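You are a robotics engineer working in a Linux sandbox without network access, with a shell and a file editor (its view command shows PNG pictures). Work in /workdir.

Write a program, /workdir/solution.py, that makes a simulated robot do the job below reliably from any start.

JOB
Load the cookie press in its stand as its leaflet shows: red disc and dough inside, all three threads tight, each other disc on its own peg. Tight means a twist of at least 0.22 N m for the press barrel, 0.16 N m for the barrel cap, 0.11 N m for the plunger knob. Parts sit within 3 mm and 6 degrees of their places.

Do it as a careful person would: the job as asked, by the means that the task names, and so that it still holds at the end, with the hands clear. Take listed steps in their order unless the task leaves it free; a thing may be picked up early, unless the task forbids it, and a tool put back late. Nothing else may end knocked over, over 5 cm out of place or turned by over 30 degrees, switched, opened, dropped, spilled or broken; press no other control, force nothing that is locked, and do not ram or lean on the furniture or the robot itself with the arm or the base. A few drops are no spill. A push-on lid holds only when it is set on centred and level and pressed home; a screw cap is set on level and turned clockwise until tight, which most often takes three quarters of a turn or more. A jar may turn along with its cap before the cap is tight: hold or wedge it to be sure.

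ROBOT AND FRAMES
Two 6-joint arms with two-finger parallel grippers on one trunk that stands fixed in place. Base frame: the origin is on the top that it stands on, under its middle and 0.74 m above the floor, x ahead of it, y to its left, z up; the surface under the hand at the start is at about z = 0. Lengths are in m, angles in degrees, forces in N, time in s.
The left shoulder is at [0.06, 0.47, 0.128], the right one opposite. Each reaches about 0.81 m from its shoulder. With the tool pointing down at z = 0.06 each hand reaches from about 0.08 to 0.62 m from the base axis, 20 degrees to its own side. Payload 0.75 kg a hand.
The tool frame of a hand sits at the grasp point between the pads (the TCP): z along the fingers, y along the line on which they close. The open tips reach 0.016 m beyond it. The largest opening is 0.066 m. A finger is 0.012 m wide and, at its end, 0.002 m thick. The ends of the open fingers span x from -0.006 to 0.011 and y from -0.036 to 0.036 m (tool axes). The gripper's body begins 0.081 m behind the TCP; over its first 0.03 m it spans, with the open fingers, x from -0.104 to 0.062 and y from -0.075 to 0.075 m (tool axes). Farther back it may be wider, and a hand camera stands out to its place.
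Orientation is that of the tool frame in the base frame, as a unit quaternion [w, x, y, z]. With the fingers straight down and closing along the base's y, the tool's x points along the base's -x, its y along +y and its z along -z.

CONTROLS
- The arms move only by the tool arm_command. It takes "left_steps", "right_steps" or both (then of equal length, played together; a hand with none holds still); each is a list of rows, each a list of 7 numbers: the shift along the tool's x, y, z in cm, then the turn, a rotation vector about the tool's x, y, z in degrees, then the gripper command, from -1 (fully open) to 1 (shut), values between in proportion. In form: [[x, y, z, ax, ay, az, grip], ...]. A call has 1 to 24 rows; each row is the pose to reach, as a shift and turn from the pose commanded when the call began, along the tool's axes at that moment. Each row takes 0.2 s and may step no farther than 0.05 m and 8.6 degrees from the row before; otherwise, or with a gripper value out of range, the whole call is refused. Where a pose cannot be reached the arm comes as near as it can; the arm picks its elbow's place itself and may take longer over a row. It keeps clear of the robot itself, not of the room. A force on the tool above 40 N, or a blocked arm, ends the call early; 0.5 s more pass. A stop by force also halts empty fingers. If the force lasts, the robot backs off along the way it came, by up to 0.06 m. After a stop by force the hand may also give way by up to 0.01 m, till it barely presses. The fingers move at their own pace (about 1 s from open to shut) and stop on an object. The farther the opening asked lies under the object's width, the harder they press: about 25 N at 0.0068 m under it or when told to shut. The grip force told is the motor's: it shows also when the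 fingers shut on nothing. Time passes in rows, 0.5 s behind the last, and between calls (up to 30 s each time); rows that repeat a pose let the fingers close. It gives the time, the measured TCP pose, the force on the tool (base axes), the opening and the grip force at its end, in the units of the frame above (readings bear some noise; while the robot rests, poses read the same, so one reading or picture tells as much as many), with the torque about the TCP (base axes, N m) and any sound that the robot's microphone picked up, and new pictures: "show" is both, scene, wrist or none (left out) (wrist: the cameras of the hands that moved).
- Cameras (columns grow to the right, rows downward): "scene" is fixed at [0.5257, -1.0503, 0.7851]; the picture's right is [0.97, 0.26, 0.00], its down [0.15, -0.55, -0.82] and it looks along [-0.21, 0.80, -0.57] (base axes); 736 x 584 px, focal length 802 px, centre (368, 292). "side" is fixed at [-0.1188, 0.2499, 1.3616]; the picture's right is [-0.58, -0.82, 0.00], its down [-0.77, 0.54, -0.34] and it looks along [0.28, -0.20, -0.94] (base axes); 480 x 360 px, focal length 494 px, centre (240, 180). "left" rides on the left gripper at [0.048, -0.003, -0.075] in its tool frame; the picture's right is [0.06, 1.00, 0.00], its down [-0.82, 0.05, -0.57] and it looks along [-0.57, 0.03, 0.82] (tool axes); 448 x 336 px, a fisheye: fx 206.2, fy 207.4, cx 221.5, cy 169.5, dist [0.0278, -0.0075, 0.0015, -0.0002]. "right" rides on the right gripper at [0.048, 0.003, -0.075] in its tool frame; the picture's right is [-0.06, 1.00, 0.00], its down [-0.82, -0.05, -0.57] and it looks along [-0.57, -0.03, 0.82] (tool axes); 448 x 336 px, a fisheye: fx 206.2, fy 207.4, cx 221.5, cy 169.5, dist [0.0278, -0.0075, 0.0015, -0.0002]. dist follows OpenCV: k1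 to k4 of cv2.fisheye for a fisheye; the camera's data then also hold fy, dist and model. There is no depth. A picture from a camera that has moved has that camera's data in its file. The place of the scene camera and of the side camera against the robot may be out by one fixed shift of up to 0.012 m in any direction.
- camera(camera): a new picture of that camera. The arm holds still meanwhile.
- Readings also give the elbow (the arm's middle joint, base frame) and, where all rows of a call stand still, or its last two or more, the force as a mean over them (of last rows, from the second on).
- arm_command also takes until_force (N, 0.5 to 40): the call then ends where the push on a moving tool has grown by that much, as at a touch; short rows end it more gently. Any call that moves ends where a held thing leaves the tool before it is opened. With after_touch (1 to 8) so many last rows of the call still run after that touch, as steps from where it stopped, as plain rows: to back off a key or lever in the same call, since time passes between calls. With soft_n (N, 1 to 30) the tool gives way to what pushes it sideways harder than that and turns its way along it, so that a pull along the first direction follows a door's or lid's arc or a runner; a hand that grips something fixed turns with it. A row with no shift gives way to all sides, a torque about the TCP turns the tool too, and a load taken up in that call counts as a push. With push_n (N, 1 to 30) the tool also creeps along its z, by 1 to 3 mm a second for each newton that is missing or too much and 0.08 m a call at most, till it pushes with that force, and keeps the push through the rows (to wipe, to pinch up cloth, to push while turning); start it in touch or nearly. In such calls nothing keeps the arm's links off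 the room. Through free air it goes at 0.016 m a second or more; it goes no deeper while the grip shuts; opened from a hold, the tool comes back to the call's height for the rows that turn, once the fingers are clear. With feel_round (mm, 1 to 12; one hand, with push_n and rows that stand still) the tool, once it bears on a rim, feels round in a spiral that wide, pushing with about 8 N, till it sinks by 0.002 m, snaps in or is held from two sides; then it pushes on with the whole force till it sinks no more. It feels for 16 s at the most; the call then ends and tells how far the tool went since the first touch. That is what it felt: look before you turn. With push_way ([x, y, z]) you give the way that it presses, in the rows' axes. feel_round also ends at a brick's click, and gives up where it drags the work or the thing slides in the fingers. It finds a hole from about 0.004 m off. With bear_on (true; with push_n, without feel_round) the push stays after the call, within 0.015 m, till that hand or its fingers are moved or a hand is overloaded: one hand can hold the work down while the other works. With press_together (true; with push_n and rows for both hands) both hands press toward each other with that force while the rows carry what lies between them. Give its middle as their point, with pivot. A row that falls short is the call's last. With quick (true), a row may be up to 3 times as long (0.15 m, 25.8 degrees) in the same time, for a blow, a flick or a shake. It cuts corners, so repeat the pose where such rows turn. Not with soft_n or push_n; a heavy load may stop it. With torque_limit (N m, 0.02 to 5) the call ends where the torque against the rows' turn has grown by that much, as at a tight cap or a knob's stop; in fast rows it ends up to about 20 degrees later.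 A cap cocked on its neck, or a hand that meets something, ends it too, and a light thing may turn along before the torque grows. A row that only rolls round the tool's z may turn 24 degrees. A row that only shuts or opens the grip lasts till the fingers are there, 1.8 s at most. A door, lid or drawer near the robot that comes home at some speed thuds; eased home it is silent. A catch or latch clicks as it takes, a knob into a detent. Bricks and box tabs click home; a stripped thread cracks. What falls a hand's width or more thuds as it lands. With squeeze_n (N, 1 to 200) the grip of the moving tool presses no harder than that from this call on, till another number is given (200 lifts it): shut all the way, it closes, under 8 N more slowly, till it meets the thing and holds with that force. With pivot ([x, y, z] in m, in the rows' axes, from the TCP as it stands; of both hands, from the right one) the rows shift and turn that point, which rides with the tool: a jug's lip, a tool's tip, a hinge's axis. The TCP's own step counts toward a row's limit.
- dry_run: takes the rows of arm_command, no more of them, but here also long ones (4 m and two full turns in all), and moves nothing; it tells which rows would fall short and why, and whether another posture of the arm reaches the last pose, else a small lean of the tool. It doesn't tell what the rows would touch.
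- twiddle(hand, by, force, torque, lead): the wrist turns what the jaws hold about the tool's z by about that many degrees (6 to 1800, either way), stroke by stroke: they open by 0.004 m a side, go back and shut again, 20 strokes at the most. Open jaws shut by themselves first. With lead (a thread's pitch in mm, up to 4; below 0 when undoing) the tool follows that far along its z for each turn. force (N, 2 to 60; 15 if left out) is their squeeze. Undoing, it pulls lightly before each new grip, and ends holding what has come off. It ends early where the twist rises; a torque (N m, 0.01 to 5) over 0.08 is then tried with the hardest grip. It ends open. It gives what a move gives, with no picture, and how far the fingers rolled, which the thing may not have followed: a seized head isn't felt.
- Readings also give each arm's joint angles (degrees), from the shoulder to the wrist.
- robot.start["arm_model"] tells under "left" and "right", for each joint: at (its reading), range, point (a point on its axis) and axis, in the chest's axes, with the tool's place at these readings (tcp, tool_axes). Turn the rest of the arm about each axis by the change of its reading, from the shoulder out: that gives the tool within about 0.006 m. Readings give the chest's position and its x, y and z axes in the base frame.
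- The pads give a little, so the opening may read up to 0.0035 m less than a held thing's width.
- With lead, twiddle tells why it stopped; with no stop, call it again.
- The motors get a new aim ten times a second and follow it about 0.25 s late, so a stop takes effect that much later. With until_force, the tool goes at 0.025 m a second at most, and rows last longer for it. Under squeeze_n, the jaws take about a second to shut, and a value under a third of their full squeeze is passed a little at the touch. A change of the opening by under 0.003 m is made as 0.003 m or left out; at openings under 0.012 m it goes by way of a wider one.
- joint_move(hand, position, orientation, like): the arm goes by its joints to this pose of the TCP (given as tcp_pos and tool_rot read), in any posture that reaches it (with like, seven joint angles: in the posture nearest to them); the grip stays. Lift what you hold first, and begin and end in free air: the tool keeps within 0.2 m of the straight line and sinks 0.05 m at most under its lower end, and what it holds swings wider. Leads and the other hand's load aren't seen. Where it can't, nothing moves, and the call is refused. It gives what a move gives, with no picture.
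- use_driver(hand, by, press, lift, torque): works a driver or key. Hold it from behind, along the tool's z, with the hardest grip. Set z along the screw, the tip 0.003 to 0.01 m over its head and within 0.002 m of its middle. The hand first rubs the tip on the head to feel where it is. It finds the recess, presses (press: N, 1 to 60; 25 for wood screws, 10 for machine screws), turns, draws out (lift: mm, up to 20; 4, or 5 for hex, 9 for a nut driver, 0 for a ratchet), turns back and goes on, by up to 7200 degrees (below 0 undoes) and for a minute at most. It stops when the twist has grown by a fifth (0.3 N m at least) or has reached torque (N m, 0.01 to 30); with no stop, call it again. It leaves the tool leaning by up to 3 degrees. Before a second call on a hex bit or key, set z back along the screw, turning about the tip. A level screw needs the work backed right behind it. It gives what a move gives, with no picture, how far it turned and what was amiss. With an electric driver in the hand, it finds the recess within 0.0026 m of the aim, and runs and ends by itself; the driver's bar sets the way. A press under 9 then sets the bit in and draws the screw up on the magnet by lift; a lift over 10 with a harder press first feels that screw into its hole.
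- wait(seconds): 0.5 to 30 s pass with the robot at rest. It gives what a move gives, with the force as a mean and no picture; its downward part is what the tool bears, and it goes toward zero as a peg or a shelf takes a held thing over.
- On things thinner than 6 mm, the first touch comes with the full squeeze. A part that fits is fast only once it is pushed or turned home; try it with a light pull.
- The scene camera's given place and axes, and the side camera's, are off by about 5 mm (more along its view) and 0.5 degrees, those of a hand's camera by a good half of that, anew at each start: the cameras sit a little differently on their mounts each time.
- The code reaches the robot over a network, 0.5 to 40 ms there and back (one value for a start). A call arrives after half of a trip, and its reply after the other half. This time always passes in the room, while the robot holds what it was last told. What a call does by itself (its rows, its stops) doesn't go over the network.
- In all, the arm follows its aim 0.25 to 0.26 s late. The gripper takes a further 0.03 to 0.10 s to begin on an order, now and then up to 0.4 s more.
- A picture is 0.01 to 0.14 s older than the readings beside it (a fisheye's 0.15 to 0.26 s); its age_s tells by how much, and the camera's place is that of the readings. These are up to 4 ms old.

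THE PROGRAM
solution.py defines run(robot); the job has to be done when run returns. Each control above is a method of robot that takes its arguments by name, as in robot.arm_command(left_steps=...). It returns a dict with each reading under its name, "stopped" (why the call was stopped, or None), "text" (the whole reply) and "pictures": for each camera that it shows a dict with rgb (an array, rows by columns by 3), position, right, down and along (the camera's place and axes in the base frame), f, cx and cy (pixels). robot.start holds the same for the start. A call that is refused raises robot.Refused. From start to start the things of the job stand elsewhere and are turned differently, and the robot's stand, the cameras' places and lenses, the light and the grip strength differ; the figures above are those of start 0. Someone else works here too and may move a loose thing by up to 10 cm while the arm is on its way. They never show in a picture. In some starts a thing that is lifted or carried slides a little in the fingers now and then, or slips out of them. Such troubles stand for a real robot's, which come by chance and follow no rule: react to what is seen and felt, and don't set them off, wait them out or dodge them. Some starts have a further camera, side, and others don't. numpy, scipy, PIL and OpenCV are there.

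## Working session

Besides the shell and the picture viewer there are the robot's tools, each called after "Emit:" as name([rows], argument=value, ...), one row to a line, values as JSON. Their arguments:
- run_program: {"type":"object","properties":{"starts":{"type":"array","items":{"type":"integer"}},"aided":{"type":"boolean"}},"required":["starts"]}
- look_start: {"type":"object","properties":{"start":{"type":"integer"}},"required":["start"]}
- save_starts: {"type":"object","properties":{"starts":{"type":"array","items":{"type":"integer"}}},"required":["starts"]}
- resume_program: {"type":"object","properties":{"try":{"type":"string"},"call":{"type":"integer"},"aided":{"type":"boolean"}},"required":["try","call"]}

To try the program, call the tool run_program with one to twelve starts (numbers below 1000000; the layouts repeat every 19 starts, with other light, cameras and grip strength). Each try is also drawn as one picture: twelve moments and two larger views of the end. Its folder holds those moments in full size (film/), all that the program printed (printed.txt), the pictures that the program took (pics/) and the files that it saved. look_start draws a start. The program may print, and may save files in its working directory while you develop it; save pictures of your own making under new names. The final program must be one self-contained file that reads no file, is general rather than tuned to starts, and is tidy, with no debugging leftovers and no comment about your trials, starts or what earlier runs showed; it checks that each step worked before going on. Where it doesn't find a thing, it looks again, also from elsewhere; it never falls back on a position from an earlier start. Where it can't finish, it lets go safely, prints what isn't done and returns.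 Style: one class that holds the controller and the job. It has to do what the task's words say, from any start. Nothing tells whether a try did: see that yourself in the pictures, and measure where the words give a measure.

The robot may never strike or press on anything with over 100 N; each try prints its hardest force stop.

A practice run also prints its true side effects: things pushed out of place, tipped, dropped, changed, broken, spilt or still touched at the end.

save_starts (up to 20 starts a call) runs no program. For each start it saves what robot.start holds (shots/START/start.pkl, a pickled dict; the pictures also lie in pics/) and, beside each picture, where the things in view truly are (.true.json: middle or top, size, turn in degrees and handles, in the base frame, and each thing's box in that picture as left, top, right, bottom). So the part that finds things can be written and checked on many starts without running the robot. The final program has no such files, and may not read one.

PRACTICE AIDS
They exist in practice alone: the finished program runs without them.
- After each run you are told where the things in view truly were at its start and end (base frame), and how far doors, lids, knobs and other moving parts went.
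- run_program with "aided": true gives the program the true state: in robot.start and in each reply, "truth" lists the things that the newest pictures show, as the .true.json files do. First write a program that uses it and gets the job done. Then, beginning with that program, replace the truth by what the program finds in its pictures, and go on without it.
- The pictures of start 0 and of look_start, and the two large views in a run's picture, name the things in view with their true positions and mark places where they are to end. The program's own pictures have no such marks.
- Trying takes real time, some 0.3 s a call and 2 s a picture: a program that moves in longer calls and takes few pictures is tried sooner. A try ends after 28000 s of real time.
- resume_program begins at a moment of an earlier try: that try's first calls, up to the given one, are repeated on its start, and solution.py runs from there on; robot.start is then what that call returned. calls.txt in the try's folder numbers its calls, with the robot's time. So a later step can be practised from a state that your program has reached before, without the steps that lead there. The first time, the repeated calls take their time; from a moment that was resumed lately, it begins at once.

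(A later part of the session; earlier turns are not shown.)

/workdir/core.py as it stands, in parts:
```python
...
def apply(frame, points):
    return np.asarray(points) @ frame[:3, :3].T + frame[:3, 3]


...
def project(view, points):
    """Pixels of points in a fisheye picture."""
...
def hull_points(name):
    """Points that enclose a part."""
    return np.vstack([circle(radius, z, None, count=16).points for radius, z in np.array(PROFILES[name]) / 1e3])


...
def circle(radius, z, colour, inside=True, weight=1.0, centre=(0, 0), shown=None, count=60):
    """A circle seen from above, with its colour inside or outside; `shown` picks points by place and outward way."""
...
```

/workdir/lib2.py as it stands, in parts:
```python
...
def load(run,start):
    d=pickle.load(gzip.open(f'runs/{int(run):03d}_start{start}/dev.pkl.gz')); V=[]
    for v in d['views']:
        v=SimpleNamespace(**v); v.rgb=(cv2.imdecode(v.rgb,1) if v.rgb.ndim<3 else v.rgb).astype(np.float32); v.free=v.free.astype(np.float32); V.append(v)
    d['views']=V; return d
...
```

```bash
cd /workdir && for s in 182 183; do echo "#### $s"; sed -n '/Trying lay/,$p' runs/111_start$s/log.txt | grep -v "^  File\|^    [a-z~^]\|^     " | cut -c1-170; done; sed -n '/Trying lay/,$p' runs/111_start177/log.txt | head -20 | cut -c1-200
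```

```text
#### 182
Trying lay plunger
   [124] sight plunger 0.80/68 0.81/69 err [-1.3  1.7 -0.3] tilt 0.0
   [128] sight plunger 0.73/62 0.67/55 err [-0.6  1.6  0.2] tilt 0.0
   [131] sight plunger 0.80/88 0.78/88 err [-1.1  1.4  0.2] tilt 0.0
   sink miss -0.4 roll -0.0 gap 0.0659 F [0.9, 0.3, 0.0]
   [135] grasp plunger True gap 11.0
   [137] held plunger 0.78/88 0.86/97 change [ 1.4  0.4 -1.4] 2.0 err [0.3 2.6 0.7] foot 66.8 tilt 2.1 0 F [0.5, -0.1, -2.9]
   sink miss -0.5 roll -0.0 gap 0.011 F [0.7, -0.5, -0.1]
   [160] INSPECT plunger True 0.75 views 3 guess err [-23.   9.  31.] err [ 2.2  2.1 -0.8] tilt 105 103
 plan plunger 2.33 left lean 75
   [167] sight plunger 0.64/106 0.63/104 err [ 0.5  3.  -0.2] tilt 104.9
   [170] sight plunger 0.63/122 0.62/122 err [1.4 3.  0.5] tilt 104.9
   sink miss 3.8 roll -0.26 gap 0.0285 F [-3.9, 9.0, 24.2]
   [177] grasp plunger True gap 11.0
   [179] held plunger 0.47/96 0.31/103 change [-1.9 -0.2  1.5] 2.0 err [ 2.   1.2 -1.7] foot 104.1 tilt 102.6 102 F [-0.3, 0.1, -3.1]
REFUSED joint_move it found no way there; nothing moved {'position': [0.281, 0.165, 0.181], 'like': [50.143, -18.948, 0.0, 150.332, -16.491, -27.302, 10.685]}
   sink miss 2.3 roll 0.0 gap 0.011 F [1.1, -1.3, 5.0]
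   [188] SET DOWN plunger tilt 0 0 err [2. 3. 0.]
   [204] INSPECT plunger True 0.79 views 3 guess err [ 0.8  1.  -0. ] err [1.1 1.9 0.9] tilt 0 0
 plan plunger 0.09 left lean 0
   [209] sight plunger 0.81/69 0.81/69 err [1.4 1.8 0.5] tilt 0.1
   [212] sight plunger 0.77/79 0.77/79 err [1.3 1.9 0.7] tilt 0.1
   sink miss -0.5 roll 0.0 gap 0.0659 F [0.7, -0.4, 0.9]
   [217] grasp plunger True gap 11.0
Trying OK plunger
   [219] held plunger 0.77/79 0.92/64 change [ 0.8 -0.5 -0.7] 0.6 err [1.2 2.3 1. ] foot 71.0 tilt 0.6 0 F [0.5, -0.2, -2.5]
   sink miss 2.5 roll -0.0 gap 0.011 F [-0.9, 1.7, 12.4]
   [225] SET DOWN plunger tilt 0 0 err [2. 3. 0.]
   [240] INSPECT plunger True 0.8 views 3 guess err [ 1.5  1.1 -0. ] err [1.7 2.2 1.3] tilt 0 0
Trying lay plunger
   [246] sight plunger 0.89/52 0.60/48 err [ 2.6 -0.4  1.5] tilt 0.3
   [249] sight plunger 0.89/85 0.89/85 err [ 3.3  2.5 -0.2] tilt 0.3
   sink miss -0.3 roll -0.01 gap 0.0659 F [-0.2, 0.8, 1.4]
   [253] grasp plunger True gap 11.0
   [255] held plunger 0.33/90 0.45/82 change [5.  0.4 1.6] 2.4 err [ 2.5  0.8 -0.3] foot 66.7 tilt 2.3 0 F [0.5, -0.4, -2.3]
REFUSED joint_move it found no way there; nothing moved {'position': [0.282, 0.16, 0.11], 'like': [77.738, 41.871, 0.0, 61.935, -41.138, 39.511, -119.537]}
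   sink miss 0.1 roll 0.0 gap 0.011 F [0.6, 0.5, -0.5]
   [279] INSPECT plunger True 0.73 views 3 guess err [25. 17. 31.] err [ 1.   1.1 -0.6] tilt 105 103
 plan plunger 2.48 left lean 75
   [284] sight plunger 0.49/91 0.56/90 err [ 2.4  3.6 -2.7] tilt 104.7
   [287] sight plunger 0.52/115 0.53/115 err [ 1.5  3.2 -0.8] tilt 104.7
   sink miss 5.0 roll 0.26 gap 0.0291 F [-9.9, 10.7, 27.1]
   [293 arm_command t=364.6] stops so far: 1, the hardest at 43 N | stopped in row 1 (left hand): the force on the tool passed its limit at 43 N (the readings are from af
   [293] STOP left stopped in row 1 (left hand): the force on the tool passed its limit at 43 N (the readings are from after the stop); the commanded pose is now the meas
   [294 arm_command t=365.9] stops so far: 1, the hardest at 43 N
   [295 arm_command t=368.4] stops so far: 1, the hardest at 43 N
   [295] grasp plunger False gap 27.9
   [296 joint_move t=370.6] stops so far: 1, the hardest at 43 N
   [297 wait t=371.6] stops so far: 1, the hardest at 43 N
   [299 joint_move t=374.0] stops so far: 1, the hardest at 43 N
   [300 wait t=375.0] stops so far: 1, the hardest at 43 N
   [302 joint_move t=377.8] stops so far: 1, the hardest at 43 N
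   [303 wait t=378.8] stops so far: 1, the hardest at 43 N
   [305 joint_move t=380.7] stops so far: 1, the hardest at 43 N
   [306 wait t=381.7] stops so far: 1, the hardest at 43 N
   [308 joint_move t=383.7] stops so far: 1, the hardest at 43 N
   [309 wait t=384.7] stops so far: 1, the hardest at 43 N
   [310] INSPECT plunger True 0.75 views 3 guess err [20. 21. 31.] err [-0.1  1.3 -1. ] tilt 105 103
 plan plunger 2.47 left lean 75
   [311 arm_command t=387.1] stops so far: 1, the hardest at 43 N
   [312 joint_move t=389.6] stops so far: 1, the hardest at 43 N
   [313 arm_command t=391.4] stops so far: 1, the hardest at 43 N
   [314 arm_command t=393.1] stops so far: 1, the hardest at 43 N
   [315 wait t=394.1] stops so far: 1, the hardest at 43 N
   [316] sight plunger 0.47/94 0.48/98 err [ 0.3  2.8 -0.9] tilt 104.7
   [317 arm_command t=396.4] stops so far: 1, the hardest at 43 N
   [318 wait t=397.4] stops so far: 1, the hardest at 43 N
   [319] sight plunger 0.60/123 0.59/123 err [ 0.6  2.8 -0.9] tilt 104.7
   [320 arm_command t=399.2] stops so far: 1, the hardest at 43 N
   [321 arm_command t=402.2] stops so far: 1, the hardest at 43 N
   [322 arm_command t=403.1] stops so far: 1, the hardest at 43 N
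   [323 arm_command t=404.0] stops so far: 1, the hardest at 43 N
   [324 arm_command t=404.9] stops so far: 1, the hardest at 43 N
   sink miss 4.9 roll 0.24 gap 0.0291 F [-8.8, 10.8, 27.4]
   [325 arm_command t=406.6] stops so far: 1, the hardest at 43 N
   [326 arm_command t=409.2] stops so far: 1, the hardest at 43 N
   [326] grasp plunger True gap 11.0
   [327 wait t=410.2] stops so far: 1, the hardest at 43 N
   [328] held plunger 0.33/99 0.54/89 change [-2.4  0.4  3.6] 2.1 err [ 1.   1.1 -3.5] foot 103.7 tilt 105.8 102 F [0.0, -0.3, -3.2]
REFUSED joint_move it found no way there; nothing moved {'position': [0.282, 0.167, 0.152], 'like': [26.586, -0.926, 0.0, 142.301, -75.121, -62.993, 37.199]}
REFUSED joint_move it found no way there; nothing moved {'position': [0.361, 0.127, 0.104], 'like': [48.853, 2.677, 0.0, 127.152, -55.731, 0.344, -5.675]}
   [329 joint_move t=412.2] stops so far: 1, the hardest at 43 N
   [330 joint_move t=413.6] stops so far: 1, the hardest at 43 N
REFUSED joint_move it found no way there; nothing moved {'position': [0.282, 0.167, 0.152], 'like': [26.586, -0.926, 0.0, 142.301, -75.121, -62.993, 37.199]}
   [331 joint_move t=414.9] stops so far: 1, the hardest at 43 N
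   [332 joint_move t=416.3] stops so far: 1, the hardest at 43 N
   [333 arm_command t=419.4] stops so far: 1, the hardest at 43 N
   [334 arm_command t=420.9] stops so far: 1, the hardest at 43 N
   sink miss 5.4 roll 0.0 gap 0.011 F [-0.8, 0.2, 9.1]
   [335 arm_command t=423.5] stops so far: 1, the hardest at 43 N
   [336 arm_command t=425.2] stops so far: 1, the hardest at 43 N
   [337] SET DOWN plunger tilt 0 0 err [ 0.  3. -0.]
   [338 joint_move t=428.9] stops so far: 1, the hardest at 43 N
   [339 wait t=429.9] stops so far: 1, the hardest at 43 N
   [341 joint_move t=432.3] stops so far: 1, the hardest at 43 N
   [342 wait t=433.3] stops so far: 1, the hardest at 43 N
   [344 joint_move t=436.2] stops so far: 1, the hardest at 43 N
   [345 wait t=437.2] stops so far: 1, the hardest at 43 N
   [347 joint_move t=439.1] stops so far: 1, the hardest at 43 N
   [348 wait t=440.2] stops so far: 1, the hardest at 43 N
   [350 joint_move t=442.1] stops so far: 1, the hardest at 43 N
   [351 wait t=443.1] stops so far: 1, the hardest at 43 N
   [352] INSPECT plunger True 0.79 views 3 guess err [ 0.4  1.3 -0. ] err [0.9 2.2 1.2] tilt 0 0
 plan plunger 0.09 left lean 0
   [353 arm_command t=446.0] stops so far: 1, the hardest at 43 N
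   [354 joint_move t=447.9] stops so far: 1, the hardest at 43 N
   [355 arm_command t=449.6] stops so far: 1, the hardest at 43 N
   [356 wait t=450.7] stops so far: 1, the hardest at 43 N
   [357] sight plunger 0.90/69 0.88/69 err [1.  2.6 0.2] tilt 0.1
   [358 arm_command t=453.0] stops so far: 1, the hardest at 43 N
   [359 wait t=454.0] stops so far: 1, the hardest at 43 N
   [360] sight plunger 0.80/79 0.80/79 err [0.9 2.3 0.5] tilt 0.1
   [361 arm_command t=455.8] stops so far: 1, the hardest at 43 N
   [362 arm_command t=457.5] stops so far: 1, the hardest at 43 N
   [363 arm_command t=459.7] stops so far: 1, the hardest at 43 N
   sink miss 0.1 roll 0.0 gap 0.0659 F [-0.3, -1.0, 1.6]
   [364 arm_command t=461.8] stops so far: 1, the hardest at 43 N
   [365 arm_command t=464.1] stops so far: 1, the hardest at 43 N
   [365] grasp plunger True gap 10.8
Trying OK plunger
   [366 wait t=465.1] stops so far: 1, the hardest at 43 N
   [367] held plunger 0.80/79 0.97/61 change [ 1.1 -0.3 -0.5] 0.5 err [1.2 2.6 1.7] foot 69.7 tilt 0.8 0 F [0.3, -0.7, -2.5]
   [368 joint_move t=466.0] stops so far: 1, the hardest at 43 N
   [369 arm_command t=469.1] stops so far: 1, the hardest at 43 N
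   [370 arm_command t=470.7] stops so far: 1, the hardest at 43 N
   sink miss 2.2 roll 0.0 gap 0.0108 F [-2.1, 2.5, 8.3]
   [371 arm_command t=473.2] stops so far: 1, the hardest at 43 N
   [372 arm_command t=475.0] stops so far: 1, the hardest at 43 N
   [373] SET DOWN plunger tilt 0 0 err [1. 2. 0.]
   [374 joint_move t=476.6] stops so far: 1, the hardest at 43 N
   [375 wait t=477.6] stops so far: 1, the hardest at 43 N
   [377 joint_move t=480.0] stops so far: 1, the hardest at 43 N
   [378 wait t=481.0] stops so far: 1, the hardest at 43 N
   [380 joint_move t=483.9] stops so far: 1, the hardest at 43 N
   [381 wait t=484.9] stops so far: 1, the hardest at 43 N
   [383 joint_move t=486.8] stops so far: 1, the hardest at 43 N
   [384 wait t=487.8] stops so far: 1, the hardest at 43 N
   [386 joint_move t=489.8] stops so far: 1, the hardest at 43 N
   [387 wait t=490.8] stops so far: 1, the hardest at 43 N
   [388] INSPECT plunger True 0.79 views 3 guess err [ 0.4  0.7 -0. ] err [0.7 1.8 1.2] tilt 0 0
Trying lay knob
   [389 arm_command t=493.6] stops so far: 1, the hardest at 43 N
   [390 joint_move t=495.6] stops so far: 1, the hardest at 43 N
   [391 arm_command t=496.8] stops so far: 1, the hardest at 43 N
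   [392 arm_command t=498.7] stops so far: 1, the hardest at 43 N
   [393 wait t=499.7] stops so far: 1, the hardest at 43 N
   [394] sight knob 0.95/57 0.95/57 err [2.4 3.1 0.2] tilt 0.0
   [395 arm_command t=501.9] stops so far: 1, the hardest at 43 N
   [396 wait t=502.9] stops so far: 1, the hardest at 43 N
   [397] sight knob 0.95/60 0.95/60 err [2.1 3.8 0.2] tilt 0.0
   [398 arm_command t=504.8] stops so far: 1, the hardest at 43 N
   [399 arm_command t=506.7] stops so far: 1, the hardest at 43 N
   [400 arm_command t=508.5] stops so far: 1, the hardest at 43 N
   sink miss -0.1 roll -0.0 gap 0.0657 F [0.6, -1.7, 0.6]
   [401 arm_command t=510.2] stops so far: 1, the hardest at 43 N
   [402 arm_command t=512.1] stops so far: 1, the hardest at 43 N
   [402] grasp knob True gap 38.4
   [403 wait t=513.1] stops so far: 1, the hardest at 43 N
   [404] held knob 0.50/42 0.59/49 change [-1.  -0.3  0.8] 1.0 err [2.8 3.8 0.8] foot 60.3 tilt 0.9 0 F [0.0, -0.4, -1.3]
   [405 arm_command t=515.2] stops so far: 1, the hardest at 43 N
   [406 joint_move t=517.9] stops so far: 1, the hardest at 43 N
   [407 arm_command t=519.2] stops so far: 1, the hardest at 43 N
   [408 arm_command t=522.6] stops so far: 1, the hardest at 43 N
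   [409 arm_command t=524.1] stops so far: 1, the hardest at 43 N
   sink miss -0.3 roll -0.0 gap 0.0384 F [-0.7, -0.5, 2.0]
   [410 arm_command t=525.6] stops so far: 1, the hardest at 43 N
   [411 arm_command t=527.3] stops so far: 1, the hardest at 43 N
   [412 joint_move t=529.6] stops so far: 1, the hardest at 43 N
   [413 wait t=530.6] stops so far: 1, the hardest at 43 N
   [415 joint_move t=533.0] stops so far: 1, the hardest at 43 N
   [416 wait t=534.0] stops so far: 1, the hardest at 43 N
   [418 joint_move t=537.1] stops so far: 1, the hardest at 43 N
   [419 arm_command t=538.2] stops so far: 1, the hardest at 43 N
   [420 wait t=539.2] stops so far: 1, the hardest at 43 N
   [422 joint_move t=541.2] stops so far: 1, the hardest at 43 N
   [423 wait t=542.2] stops so far: 1, the hardest at 43 N
   [425 joint_move t=544.1] stops so far: 1, the hardest at 43 N
   [426 wait t=545.1] stops so far: 1, the hardest at 43 N
   [427] INSPECT knob True 0.6 views 3 guess err [-75.7 -17.8  -5.7] err [-76.5 -18.  -14. ] tilt 172 90
 plan knob inf
 plan knob inf
Trying FAILED knob Trouble('no hand can get at the knob part')
Traceback (most recent call last):
<run_path>.Trouble: no hand can get at the knob part
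   [428 arm_command t=548.1] stops so far: 1, the hardest at 43 N
   [429 arm_command t=549.8] stops so far: 1, the hardest at 43 N
   [430 arm_command t=551.0] stops so far: 1, the hardest at 43 N
   [431 joint_move t=552.5] stops so far: 1, the hardest at 43 N
   [432 joint_move t=554.0] stops so far: 1, the hardest at 43 N
Trying lay dough
   [433 arm_command t=555.3] stops so far: 1, the hardest at 43 N
   [434 joint_move t=558.2] stops so far: 1, the hardest at 43 N
   [435 arm_command t=559.9] stops so far: 1, the hardest at 43 N
   [436 wait t=561.0] stops so far: 1, the hardest at 43 N
   [437] sight dough 0.98/52 0.98/52 err [0.5 2.6 0.3] tilt 0.0
   [438 arm_command t=562.7] stops so far: 1, the hardest at 43 N
   [439 wait t=563.7] stops so far: 1, the hardest at 43 N
   [440] sight dough 0.95/56 0.96/56 err [0.5 2.2 0.6] tilt 0.0
   [441 arm_command t=565.9] stops so far: 1, the hardest at 43 N
   [442 wait t=566.9] stops so far: 1, the hardest at 43 N
   [443] sight dough 0.95/78 0.95/78 err [0.5 2.3 1. ] tilt 0.0
   [444 arm_command t=568.7] stops so far: 1, the hardest at 43 N
   [445 arm_command t=570.4] stops so far: 1, the hardest at 43 N
   [446 arm_command t=572.1] stops so far: 1, the hardest at 43 N
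   sink miss -0.6 roll -0.0 gap 0.0659 F [0.7, -0.5, 0.8]
   [447 arm_command t=575.8] stops so far: 1, the hardest at 43 N
   [448 arm_command t=577.8] stops so far: 1, the hardest at 43 N
   [448] grasp dough True gap 37.8
   [449 wait t=578.8] stops so far: 1, the hardest at 43 N
   [450] held dough 0.95/78 0.97/63 change [ 0.3  0.9 -0.1] 0.4 err [0.6 2.  0.8] foot 59.8 tilt 0.4 0 F [-0.7, -0.1, -3.1]
   [451 arm_command t=580.8] stops so far: 1, the hardest at 43 N
   [452 joint_move t=583.5] stops so far: 1, the hardest at 43 N
   [453 arm_command t=585.4] stops so far: 1, the hardest at 43 N
   [454 arm_command t=588.5] stops so far: 1, the hardest at 43 N
   [455 arm_command t=590.0] stops so far: 1, the hardest at 43 N
   [456 arm_command t=590.9] stops so far: 1, the hardest at 43 N
   sink miss 0.8 roll 0.0 gap 0.0378 F [-0.7, 1.2, 4.2]
   DROP holder gap 0.0659 F [-0.7, 1.2, 4.2] 3.3  TRUTH barrel [-265.  289.] z0 t90 y-4 | dough [-103.   78.] z-3 t90 y135
   [458 arm_command t=592.9] stops so far: 1, the hardest at 43 N
   [459 arm_command t=594.6] stops so far: 1, the hardest at 43 N
  TRUTH barrel [-265.  289.] z0 t90 y-4 | dough [-103.   78.] z-3 t90 y135
   [461 arm_command t=596.0] stops so far: 1, the hardest at 43 N
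   [462 joint_move t=597.5] stops so far: 1, the hardest at 43 N
   [463 wait t=598.5] stops so far: 1, the hardest at 43 N
   [465 joint_move t=600.9] stops so far: 1, the hardest at 43 N
   [466 wait t=601.9] stops so far: 1, the hardest at 43 N
   [468 joint_move t=604.5] stops so far: 1, the hardest at 43 N
   [469 wait t=605.5] stops so far: 1, the hardest at 43 N
   [471 joint_move t=607.4] stops so far: 1, the hardest at 43 N
   [472 wait t=608.4] stops so far: 1, the hardest at 43 N
   [474 joint_move t=610.2] stops so far: 1, the hardest at 43 N
   [475 wait t=611.2] stops so far: 1, the hardest at 43 N
   [476] INSPECT dough True 0.98 views 3 guess err [-0.3  1.8  4.3] err [0.9 2.4 0.7] tilt 91 90
 plan dough 1.55 left lean 58
   [477 arm_command t=613.3] stops so far: 1, the hardest at 43 N
   [478 arm_command t=614.8] stops so far: 1, the hardest at 43 N
   [479 joint_move t=616.5] stops so far: 1, the hardest at 43 N
   [480 arm_command t=617.8] stops so far: 1, the hardest at 43 N
   [481 arm_command t=619.5] stops so far: 1, the hardest at 43 N
   [482 wait t=620.5] stops so far: 1, the hardest at 43 N
   [483] sight dough 1.00/74 1.00/74 err [0.3 2.2 1.9] tilt 91.2
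   [484 arm_command t=622.7] stops so far: 1, the hardest at 43 N
   [485 wait t=623.7] stops so far: 1, the hardest at 43 N
   [486] sight dough 1.00/74 1.00/74 err [0.3 2.  1.9] tilt 91.2
   [487 arm_command t=625.5] stops so far: 1, the hardest at 43 N
   [488 arm_command t=627.2] stops so far: 1, the hardest at 43 N
   [489 arm_command t=628.9] stops so far: 1, the hardest at 43 N
   [490 arm_command t=631.0] stops so far: 1, the hardest at 43 N
   sink miss -0.3 roll -0.0 gap 0.0557 F [-0.1, 0.2, 1.4]
   [491 arm_command t=633.9] stops so far: 1, the hardest at 43 N
   [492 arm_command t=636.2] stops so far: 1, the hardest at 43 N
   [492] grasp dough True gap 36.5
   [493 wait t=637.2] stops so far: 1, the hardest at 43 N
   [494] held dough 1.00/74 0.98/68 change [ 0.7  0.4 -0. ] 1.4 err [1.1 2.2 1.3] foot 91.1 tilt 89.8 90 F [1.3, 0.3, -2.8]
   [495 arm_command t=638.6] stops so far: 1, the hardest at 43 N
   [496 joint_move t=642.3] stops so far: 1, the hardest at 43 N
   [497 arm_command t=643.2] stops so far: 1, the hardest at 43 N
   [498 arm_command t=645.8] stops so far: 1, the hardest at 43 N
   [499 arm_command t=647.3] stops so far: 1, the hardest at 43 N
   sink miss -0.1 roll -0.0 gap 0.0365 F [-0.5, 0.7, 2.1]
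   DROP holder gap 0.0659 F [-0.5, 0.7, 2.1] 5.6  TRUTH barrel [-265.  289.] z0 t90 y-4 | dough [-105.   75.] z0 t0 y6
   [501 arm_command t=649.5] stops so far: 1, the hardest at 43 N
   [502 arm_command t=651.0] stops so far: 1, the hardest at 43 N
  TRUTH barrel [-265.  289.] z0 t90 y-4 | dough [-105.   75.] z0 t0 y6
   [504] SET DOWN dough tilt 0 0 err [ 4.  2. -0.]
   [505 arm_command t=652.2] stops so far: 1, the hardest at 43 N
   [506 joint_move t=655.4] stops so far: 1, the hardest at 43 N
   [507 wait t=656.4] stops so far: 1, the hardest at 43 N
   [509 joint_move t=658.8] stops so far: 1, the hardest at 43 N
   [510 wait t=659.8] stops so far: 1, the hardest at 43 N
   [512 joint_move t=661.9] stops so far: 1, the hardest at 43 N
   [513 wait t=662.9] stops so far: 1, the hardest at 43 N
   [515 joint_move t=664.8] stops so far: 1, the hardest at 43 N
   [516 wait t=665.8] stops so far: 1, the hardest at 43 N
   [518 joint_move t=667.7] stops so far: 1, the hardest at 43 N
   [519 wait t=668.7] stops so far: 1, the hardest at 43 N
   [520] INSPECT dough True 0.98 views 3 guess err [2.2 3.1 4. ] err [1.6 2.3 0.1] tilt 1 0
 plan dough 0.03 left lean 0
   [521 arm_command t=671.2] stops so far: 1, the hardest at 43 N
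   [522 joint_move t=673.1] stops so far: 1, the hardest at 43 N
   [523 arm_command t=674.8] stops so far: 1, the hardest at 43 N
   [524 arm_command t=676.5] stops so far: 1, the hardest at 43 N
   [525 arm_command t=678.2] stops so far: 1, the hardest at 43 N
   [526 wait t=679.2] stops so far: 1, the hardest at 43 N
   [527] sight dough 1.00/76 1.00/76 err [1.4 2.6 0.4] tilt 0.5
   [528 arm_command t=681.6] stops so far: 1, the hardest at 43 N
   [529 wait t=682.6] stops so far: 1, the hardest at 43 N
   [530] sight dough 1.00/76 1.00/76 err [1.4 2.8 0.5] tilt 0.5
   [531 arm_command t=684.4] stops so far: 1, the hardest at 43 N
   [532 arm_command t=685.9] stops so far: 1, the hardest at 43 N
   sink miss -0.0 roll 0.01 gap 0.0659 F [0.4, -1.0, 1.3]
   [533 arm_command t=689.3] stops so far: 1, the hardest at 43 N
   [534 arm_command t=691.8] stops so far: 1, the hardest at 43 N | stopped in row 7 (left hand): the held thing left the tool; the commanded pose is now the measured one
   [534] STOP left stopped in row 7 (left hand): the held thing left the tool; the commanded pose is now the measured one ['drive', 'work', 'load_press', 'take', 'grasp',
   [534] grasp dough True gap 29.8
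Trying OK dough
   [535 wait t=692.8] stops so far: 1, the hardest at 43 N
Trying FAILED dough Trouble('the dough part slipped from the fingers')
Traceback (most recent call last):
<run_path>.Trouble: the dough part slipped from the fingers
   [536 arm_command t=694.8] stops so far: 1, the hardest at 43 N
   [537 arm_command t=696.1] stops so far: 1, the hardest at 43 N
   [538 arm_command t=697.0] stops so far: 1, the hardest at 43 N
   [539 joint_move t=698.6] stops so far: 1, the hardest at 43 N
   [540 arm_command t=699.9] stops so far: 1, the hardest at 43 N
   [541 arm_command t=701.2] stops so far: 1, the hardest at 43 N
Not done: put the ring part, put the red part, put the barrel part, screw the barrel part, put the dough part, put the plunger part, put the cap part, screw the cap part,
  TRUTH 
#### 183
Trying lay plunger
   [124] sight plunger 0.74/57 0.72/58 err [-0.7  0.9  0.3] tilt 0.0
   [127] sight plunger 0.79/86 0.78/86 err [-0.1 -0.5 -0.3] tilt 0.0
   sink miss 0.8 roll -0.0 gap 0.066 F [-0.7, 1.1, 0.8]
   [134] grasp plunger True gap 11.1
   [136] held plunger 0.31/88 0.45/82 change [ 3.8  0.  -1.9] 4.3 err [-0.2  1.6 -1.4] foot 67.7 tilt 3.7 1 F [0.8, -0.3, -2.5]
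Trying FAILED plunger ValueError('matmul: Input operand 0 does not have enough dimensions (has 0, gufunc core with signature (n?,k),(k,m?)->(n?,m?) requires 1)')
Traceback (most recent call last):
ValueError: matmul: Input operand 0 does not have enough dimensions (has 0, gufunc core with signature (n?,k),(k,m?)->(n?,m?) requires 1)
   sink miss 1.0 roll 0.0 gap 0.0111 F [0.0, 0.1, 3.2]
   [144] SET DOWN plunger tilt 0 0 err [2. 1. 0.]
Trying lay plunger
   [152] sight plunger 0.76/56 0.79/55 err [-1.   0.6  0.5] tilt 0.0
   [156] sight plunger 0.82/89 0.82/89 err [ 0.1 -1.2 -0.4] tilt 0.0
   sink miss -0.4 roll -0.0 gap 0.066 F [0.2, 0.1, 2.3]
   [161] grasp plunger True gap 11.1
   [163] held plunger 0.30/89 0.33/84 change [ 0.7 -0.5 -1.4] 1.1 err [-0.1 -0.4 -0.3] foot 70.7 tilt 1.2 1 F [1.4, -1.7, -2.4]
REFUSED joint_move it found no way there; nothing moved {'position': [0.438, -0.1, 0.13], 'like': [59.396, 40.984, 0.0, 59.532, -18.988, 32.601, -153.521]}
   sink miss -0.3 roll 0.01 gap 0.0111 F [-1.6, 3.4, -1.0]
   [186] INSPECT plunger True 0.86 views 3 guess err [16. -3. 31.] err [ 0.2  2.8 -1.1] tilt 104 103
 plan plunger 3.1 right lean 135
   [191] sight plunger 0.81/48 0.57/49 err [-0.3  3.3 -1.4] tilt 104.4
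   [194] sight plunger 0.83/52 0.83/52 err [-1.   2.9 -0.9] tilt 104.4
   sink miss 4.7 roll -0.28 gap 0.0286 F [-4.0, -5.1, 15.8]
   [204] grasp plunger True gap 11.1
   [206] held plunger 0.35/56 0.39/25 change [-0.2 -0.1  1.9] 1.9 err [-1.7  3.7 -2.2] foot 104.2 tilt 103.4 104 F [0.7, 1.2, -2.8]
   [207 arm_command t=259.3] heard: thud | stopped in row 4 (right hand): the held thing left the tool; the commanded pose is now the measured one
Trying FAILED plunger Trouble('the plunger part slipped from the fingers')
Traceback (most recent call last):
<run_path>.Trouble: the plunger part slipped from the fingers
Trying lay knob
   [217] sight knob 0.96/56 0.96/56 err [ 0.8 -0.5 -0.7] tilt 0.0
   [220] sight knob 0.98/62 0.98/62 err [ 1.2 -0.6 -0.8] tilt 0.0
   sink miss 0.2 roll 0.0 gap 0.066 F [1.0, -0.2, 0.4]
   [225] grasp knob True gap 38.6
   [227] held knob 0.98/62 0.96/48 change [ 0.4 -0.4 -0.2] 0.7 err [ 1.8 -1.2 -0.5] foot 55.0 tilt 0.8 0 F [1.0, -0.4, -0.9]
   sink miss 0.1 roll -0.01 gap 0.0386 F [0.1, -0.4, 0.9]
   [250] INSPECT knob True 0.87 views 3 guess err [-0.3 -0.5 -0.1] err [-0.3 -0.4 -0. ] tilt 87 90
 plan knob 1.2 right lean 45
   [260] sight knob 0.98/59 0.97/59 err [-1.3  0.1 -0.3] tilt 87.1
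   [264] sight knob 0.98/58 0.98/58 err [-1.8  0.2  0.3] tilt 87.1
   sink miss -0.1 roll 0.18 gap 0.0558 F [0.8, 1.1, 0.1]
   [268] grasp knob True gap 38.4
   [270] held knob 0.98/58 0.96/53 change [ 0.2  0.4 -1.2] 2.6 err [-1.9  0.2  1.8] foot 89.6 tilt 89.2 90 F [-0.1, 0.3, -1.9]
   sink miss 0.7 roll -0.01 gap 0.0384 F [0.1, 0.1, 1.1]
   [278] SET DOWN knob tilt 0 0 err [-1.  -0.  -0.5]
   [296] INSPECT knob True 0.83 views 3 guess err [-0.6  1.6 -0.5] err [-0.1  0.1 -0.4] tilt 1 0
 plan knob 0.29 right lean 30
   [304] sight knob 0.98/52 0.98/52 err [-1.   1.6 -0.1] tilt 0.8
   [307] sight knob 0.91/56 0.91/56 err [-1.3  1.1 -0. ] tilt 0.8
   sink miss 0.9 roll 0.01 gap 0.066 F [0.8, 0.6, 1.9]
   [313] grasp knob True gap 38.4
Trying OK knob
   [315] held knob 0.91/56 0.89/46 change [ 0.5 -0.5 -0.7] 0.8 err [-2.1  0.3  0.5] foot 56.0 tilt 0.5 0 F [-0.1, 0.4, -1.4]
   sink miss 1.8 roll 0.01 gap 0.0382 F [-1.2, 0.1, 7.9]
   [324] SET DOWN knob tilt 0 0 err [-3.  -1.  -0.5]
   [339] INSPECT knob True 0.9 views 3 guess err [ 0.4  0.8 -0.5] err [ 0.2  0.9 -0.2] tilt 0 0
Trying lay dough
   [345] sight dough 1.00/53 1.00/53 err [ 1.9 -0.1  0.4] tilt 0.0
   [348] sight dough 0.96/72 0.96/72 err [1.4 0.  0.3] tilt 0.0
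   sink miss 0.9 roll 0.0 gap 0.0656 F [0.4, 0.5, 1.0]
   [354] grasp dough True gap 39.1
   [356] held dough 0.96/72 0.98/63 change [-0.6 -0.3  0.2] 0.9 err [1.2 0.  0.5] foot 59.5 tilt 0.9 0 F [0.3, -1.0, -2.0]
   sink miss 0.5 roll -0.0 gap 0.0389 F [-1.1, -0.3, 3.6]
   DROP holder gap 0.0563 F [-1.1, -0.3, 3.6] 2.4  TRUTH barrel [  13.7 -271.3] z0 t90 y-3 | dough [  82.7 -146.2] z-3 t90 y-90
  TRUTH barrel [  13.7 -271.3] z0 t90 y-3 | dough [  82.7 -146.2] z-3 t90 y-90
   [380] INSPECT dough True 0.98 views 3 guess err [0.6 0.3 4.3] err [ 0.2 -0.6 -0. ] tilt 91 90
 plan dough 1.51 right lean -45
   [389] sight dough 0.97/63 0.97/63 err [-1.2  0.5  0.8] tilt 89.2
   [392] sight dough 1.00/75 1.00/75 err [-1.7  0.2  1. ] tilt 89.2
   sink miss -0.9 roll -0.0 gap 0.0563 F [-0.8, -0.1, 0.6]
   [397] grasp dough True gap 37.1
   [399] held dough 1.00/75 0.98/62 change [-0.4 -0.   1. ] 0.6 err [-1.4  0.4  0.4] foot 89.2 tilt 89.5 90 F [-0.5, 1.1, -2.3]
REFUSED joint_move it found no way there; nothing moved {'position': [0.37, -0.01, 0.189], 'like': [70.705, 36.681, 0.0, 53.822, -44.829, 86.932, -86.25]}
   sink miss 0.5 roll 0.0 gap 0.0371 F [-0.1, 0.7, 1.2]
   DROP holder gap 0.0559 F [-0.1, 0.7, 1.2] 4.3  TRUTH barrel [  13.7 -271.3] z0 t90 y-3 | dough [   0.3 -123.3] z0 t0 y155
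  TRUTH barrel [  13.7 -271.3] z0 t90 y-3 | dough [   0.3 -123.3] z0 t0 y155
   [410] SET DOWN dough tilt 0 0 err [-3. -0. -0.]
   [428] INSPECT dough True 0.98 views 3 guess err [-0.6  0.2 -0. ] err [-0.  -0.5 -0.7] tilt 0 0
 plan dough 0.44 left lean 15
   [434] sight dough 1.00/75 1.00/75 err [-0.5 -0.3 -0.4] tilt 0.2
   [437] sight dough 1.00/75 1.00/75 err [-0.3  0.1 -0.2] tilt 0.2
   sink miss 0.6 roll 0.0 gap 0.066 F [0.5, -0.6, 0.9]
   [444] grasp dough True gap 37.6
Trying OK dough
   [446] held dough 1.00/75 0.95/61 change [ 0.2 -0.4 -1.4] 1.0 err [-0.5  0.5  0.5] foot 59.5 tilt 0.8 0 F [0.2, -0.3, -2.8]
   sink miss 1.4 roll 0.01 gap 0.0376 F [0.5, -0.5, 4.9]
   DROP holder gap 0.0561 F [0.5, -0.5, 4.9] 4.0  TRUTH barrel [  13.7 -271.3] z0 t90 y-3 | dough [   1.5 -121.4] z0 t0 y155
  TRUTH barrel [  13.7 -271.3] z0 t90 y-3 | dough [   1.1 -120.6] z0 t0 y155
   [454] SET DOWN dough tilt 0 0 err [-1.  2.  0.]
   [472] INSPECT dough True 0.98 views 3 guess err [ 0.3  0.2 -0. ] err [-0.9  1.2 -0.2] tilt 0 0
Not done: put the ring part, put the red part, put the barrel part, screw the barrel part, put the dough part, put the plunger part, put the cap part, screw the cap part,
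  TRUTH 
Trying lay plunger
Trying FAILED plunger Trouble("the left arm's goal is out of its reach")
Traceback (most recent call last):
  File "solution.py", line 2353, in load_press
    print('Trying lay',name); c.lay(name); arm=c.take(name); print('Trying OK',name); c.sight_held(arm); c.set_down(arm); c.search(arm,name)
                              ~~~~~^^^^^^
  File "solution.py", line 2345, in lay
    assert s.grasp(arm,name,s.close_in(arm,name,st.tool,low),low)
                            ~~~~~~~~~~^^^^^^^^^^^^^^^^^^^^^^
  File "solution.py", line 1526, in close_in
    self.travel(arm, self.solve(arm, shifted(tool, (low + 0.035) * UP)))
    ~~~~~~~~~~~^^^^^^^^^^^^^^^^^^^^^^^^^^^^^^^^^^^^^^^^^^^^^^^^^^^^^^^^^
  File "solution.py", line 1009, in travel
    raise Trouble(f"the {arm.name} arm's goal is out of its reach")
<run_path>.Trouble: the left arm's goal is out of its reach
Trying lay plunger
Trying FAILED plunger Trouble("the left arm's goal is out of its reach")
Traceback (most recent call last):
  File "solution.py", line 2353, in load_press
    print('Trying lay',name); c.lay(name); arm=c.take(name); print('Trying OK',name); c.sight_held(arm); c.set_down(arm); c.search(arm,name)
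```

```bash
cd /workdir && sed -n 1,102p src/d_see2.py; grep -n "def closest_match" -A32 src/b_vision2.py; cat > t115.py <<'E'
from lib2 import *
d=load(111,182); ims=[]
for v in d['views']:
    if 412<v.n<=427:
        im=cv2.resize(np.clip(v.rgb,0,255).astype(np.uint8)[...,::-1].copy(),None,fx=1.3,fy=1.3)
        if getattr(v,'seen',None) is not None:
            for p in project(v,apply(v.seen,hull_points('knob')))*1.3: cv2.circle(im,tuple(int(x) for x in p),1,(0,255,0),-1)
        cv2.putText(im,str(v.n),(3,14),0,.5,(0,255,255),1); ims.append(im)
while len(ims)%3: ims.append(ims[0]*0)
cv2.imwrite('v/a.png',np.vstack([np.hstack(ims[i:i+3]) for i in range(0,len(ims),3)]))
E
python3 t115.py
```

```text
    # ------------------------------------------------------------ finding and measuring things

    def survey(self, shift=0.0):
        """Look over the whole table, note the leaflet and the loose parts that rest as usual, and return the pictures."""
        views = []
        for arm in self.arms:
            self.park(self.other(arm))
            for x, y in ((0.56, 0), (0.5, 0.1), (0.5, 0.3), (0.3, 0.3), (0.3, 0.1), (0.1, 0.1), (0.1, 0.28)):
                with suppress(Trouble):
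                    target = np.array([x + shift, (y + shift) * arm.side, 0])
                    views.append(self.overlook(arm, target, (0.32, 0.36), (0, 10, 20, 30, 40, 50, -20, -30)))
        if self.leaflet is None:
            guesses = likely_poses(views, leaflet_shape, pose(), np.arange(-14, 15, 2) * DEG, LEAFLET_AREA, 0.004)
            fits = [fit(views, leaflet_shape, guess, (0.01, 0.02, 1e-4, 1e-4, 1e-4, 0.05)) for _, guess in guesses]
            self.leaflet = best_supported(fits).pose
        views = [self.table_only(view) for view in views]
        if self.clutter is None:
            self.clutter = clutter(views)
        for name in PARTS:
            if name not in [*self.placed, *self.lost]:
                merit, place = max(candidates(views, name), key=lambda each: each[0], default=(0, None))
                if merit > 0.65:
                    self.note_place(name, place, views)
        discs = [frame[:2, 3] for name, frame in self.places.items() if name in DISCS and self.on_tray(frame)]
        if len(discs) > 1:
            self.rails = np.linalg.svd(discs - np.mean(discs, axis=0))[2][0]
        return views

    def table_only(self, view):
        """The same view without the leaflet's drawings and the parts that are in their places."""
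        across, up = np.meshgrid(np.linspace(-1, 1, 9), np.linspace(0, 1, 7))
        sheet = np.stack([up * LEAFLET_DEPTH, across * LEAFLET_HALF_WIDTH, up * LEAFLET_HEIGHT], axis=-1).reshape(-1, 3)
        return self.without(hide(view, apply(self.leaflet, sheet)), self.placed)

    def note_place(self, name, place, views):
        """The barrel's ends look alike: its foot is where the ring is, or else nearest to where it was."""
        if name == "barrel" and name in self.tight:
            place = max(place, place @ end_for_end(name), key=lambda end: ring_signs(views, end))
        elif name == "barrel" and place[:3, 2] @ self.places.get(name, place)[:3, 2] < 0:
            place = place @ end_for_end(name)
        self.places[name] = place
        self.lost.discard(name)

    def inspect(self, name, guess):
        """Look closely and from three sides at where a part may be, and note how it lies; False if it isn't there."""
        centre, views = middle(name, guess), []
        arm = min(self.arms, key=lambda each: length(each.shoulder - centre))
        distances = max(0.17, 0.11 + PARTS[name].height) + np.array([0, 0.03, 0.07, 0.11])
        self.park(self.other(arm))
        for aside in (-75, 0, 75):
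            with suppress(Trouble):
                views.append(self.overlook(arm, centre, distances, (15, 0, 30, 45), self.bearing(arm, centre) + aside * DEG))
        place, share = closest_match(views, name, guess) if views else (None, 0)
        if found := share > 0.58:
            self.note_place(name, place, views)
        return found

    def pick_out(self, views, name, bounds=TABLE):
        """Inspect the likeliest places at which pictures show a part, whichever way up; False if it is at none."""
        guesses, tried = candidates(views, name, bounds, fallen=True), []
        others = [middle(other, frame)[:2] for other, frame in self.places.items() if other != name]
        guesses += [(merit, pose(point)) for merit, point in newcomers(views, self.clutter)
                    if all(length(point[:2] - each) > 0.04 for each in others)]
        guesses += [(0.6, self.places[name])] if name in self.places else []
        for merit, place in sorted(guesses, key=lambda each: -each[0]):
            centre = middle(name, place)[:2]
            if merit > 0.5 and len(tried) < 5 and all(length(centre - each) > 0.03 for each in tried):
                tried.append(centre)
                if self.inspect(name, place):
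                    return True
        return False

    def take_stock(self):
        views = self.survey()
        for name in PARTS:
            if name not in self.places:
                self.pick_out(views, name)

    def search(self, arm, name):
        """Find a part that isn't where it was: first near there, then all over the table."""
        self.lost.add(name)
        with suppress(Trouble, KeyError):
            centre = middle(name, self.places[name]) * (1, 1, 0)
            views = [self.overlook(arm, centre, (0.3, 0.26, 0.34), yaw=self.bearing(arm, centre) + aside * DEG)
                     for aside in (60, -60)]
            if self.pick_out([self.table_only(view) for view in views], name, centre[:2] + [[-0.16], [0.16]]):
                return
        if not any(self.pick_out(self.survey(shift), name) for shift in (0.0, 0.05, -0.05)):
            raise Trouble(f"the {name} part is not to be seen")

    def fit_part(self, view, name, doubt):
        frame = self.places[name]
        return best_supported(fit([view], loose_shape(name, frame), frame, doubt, reaches)
                              for reaches in ((5, 2.5, 2.5), (14, 8, 4, 2.5, 2.5)))

    def sight(self, view, name, doubt):
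        """A part's pose as a picture shows it, or None if it isn't near its place."""
        seen = self.fit_part(view, name, doubt)
        return seen.pose if shows(name, seen) else None

    def sight_held(self, arm):
92:def closest_match(views, name, guess):
93-    """The pose near `guess` that close pictures from several sides agree on for a part, and the share of it that fits."""
94-    guesses, matches, around = [guess], [], middle(name, guess)[:2] + [[-0.045], [0.045]]
95-    for rest, yaws, _ in resting_poses(name, fallen=True):
96-        [(_, each)] = likely_poses(views, loose_shape(name, rest), rest, yaws, around, count=1)
97-        guesses += [each, each @ end_for_end(name)] if name in ("ring", "cap") and len(yaws) > 1 else [each]
98-    for each in guesses:
99-        shape, pivot = loose_shape(name, each), pose(middle(name, each))
100-        frame = fit(views, shape, each, FALLEN, (12, 8, 5, 3, 3), pivot).pose
101-        fits = [fit([view], shape, frame, VIEWED, (3, 2.5), pivot) for view in views]
102-        matches.append((frame, sum(one.support for one in fits) / (sum(one.visible for one in fits) + 5)))
103-    return max(matches, key=lambda match: match[1])
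```

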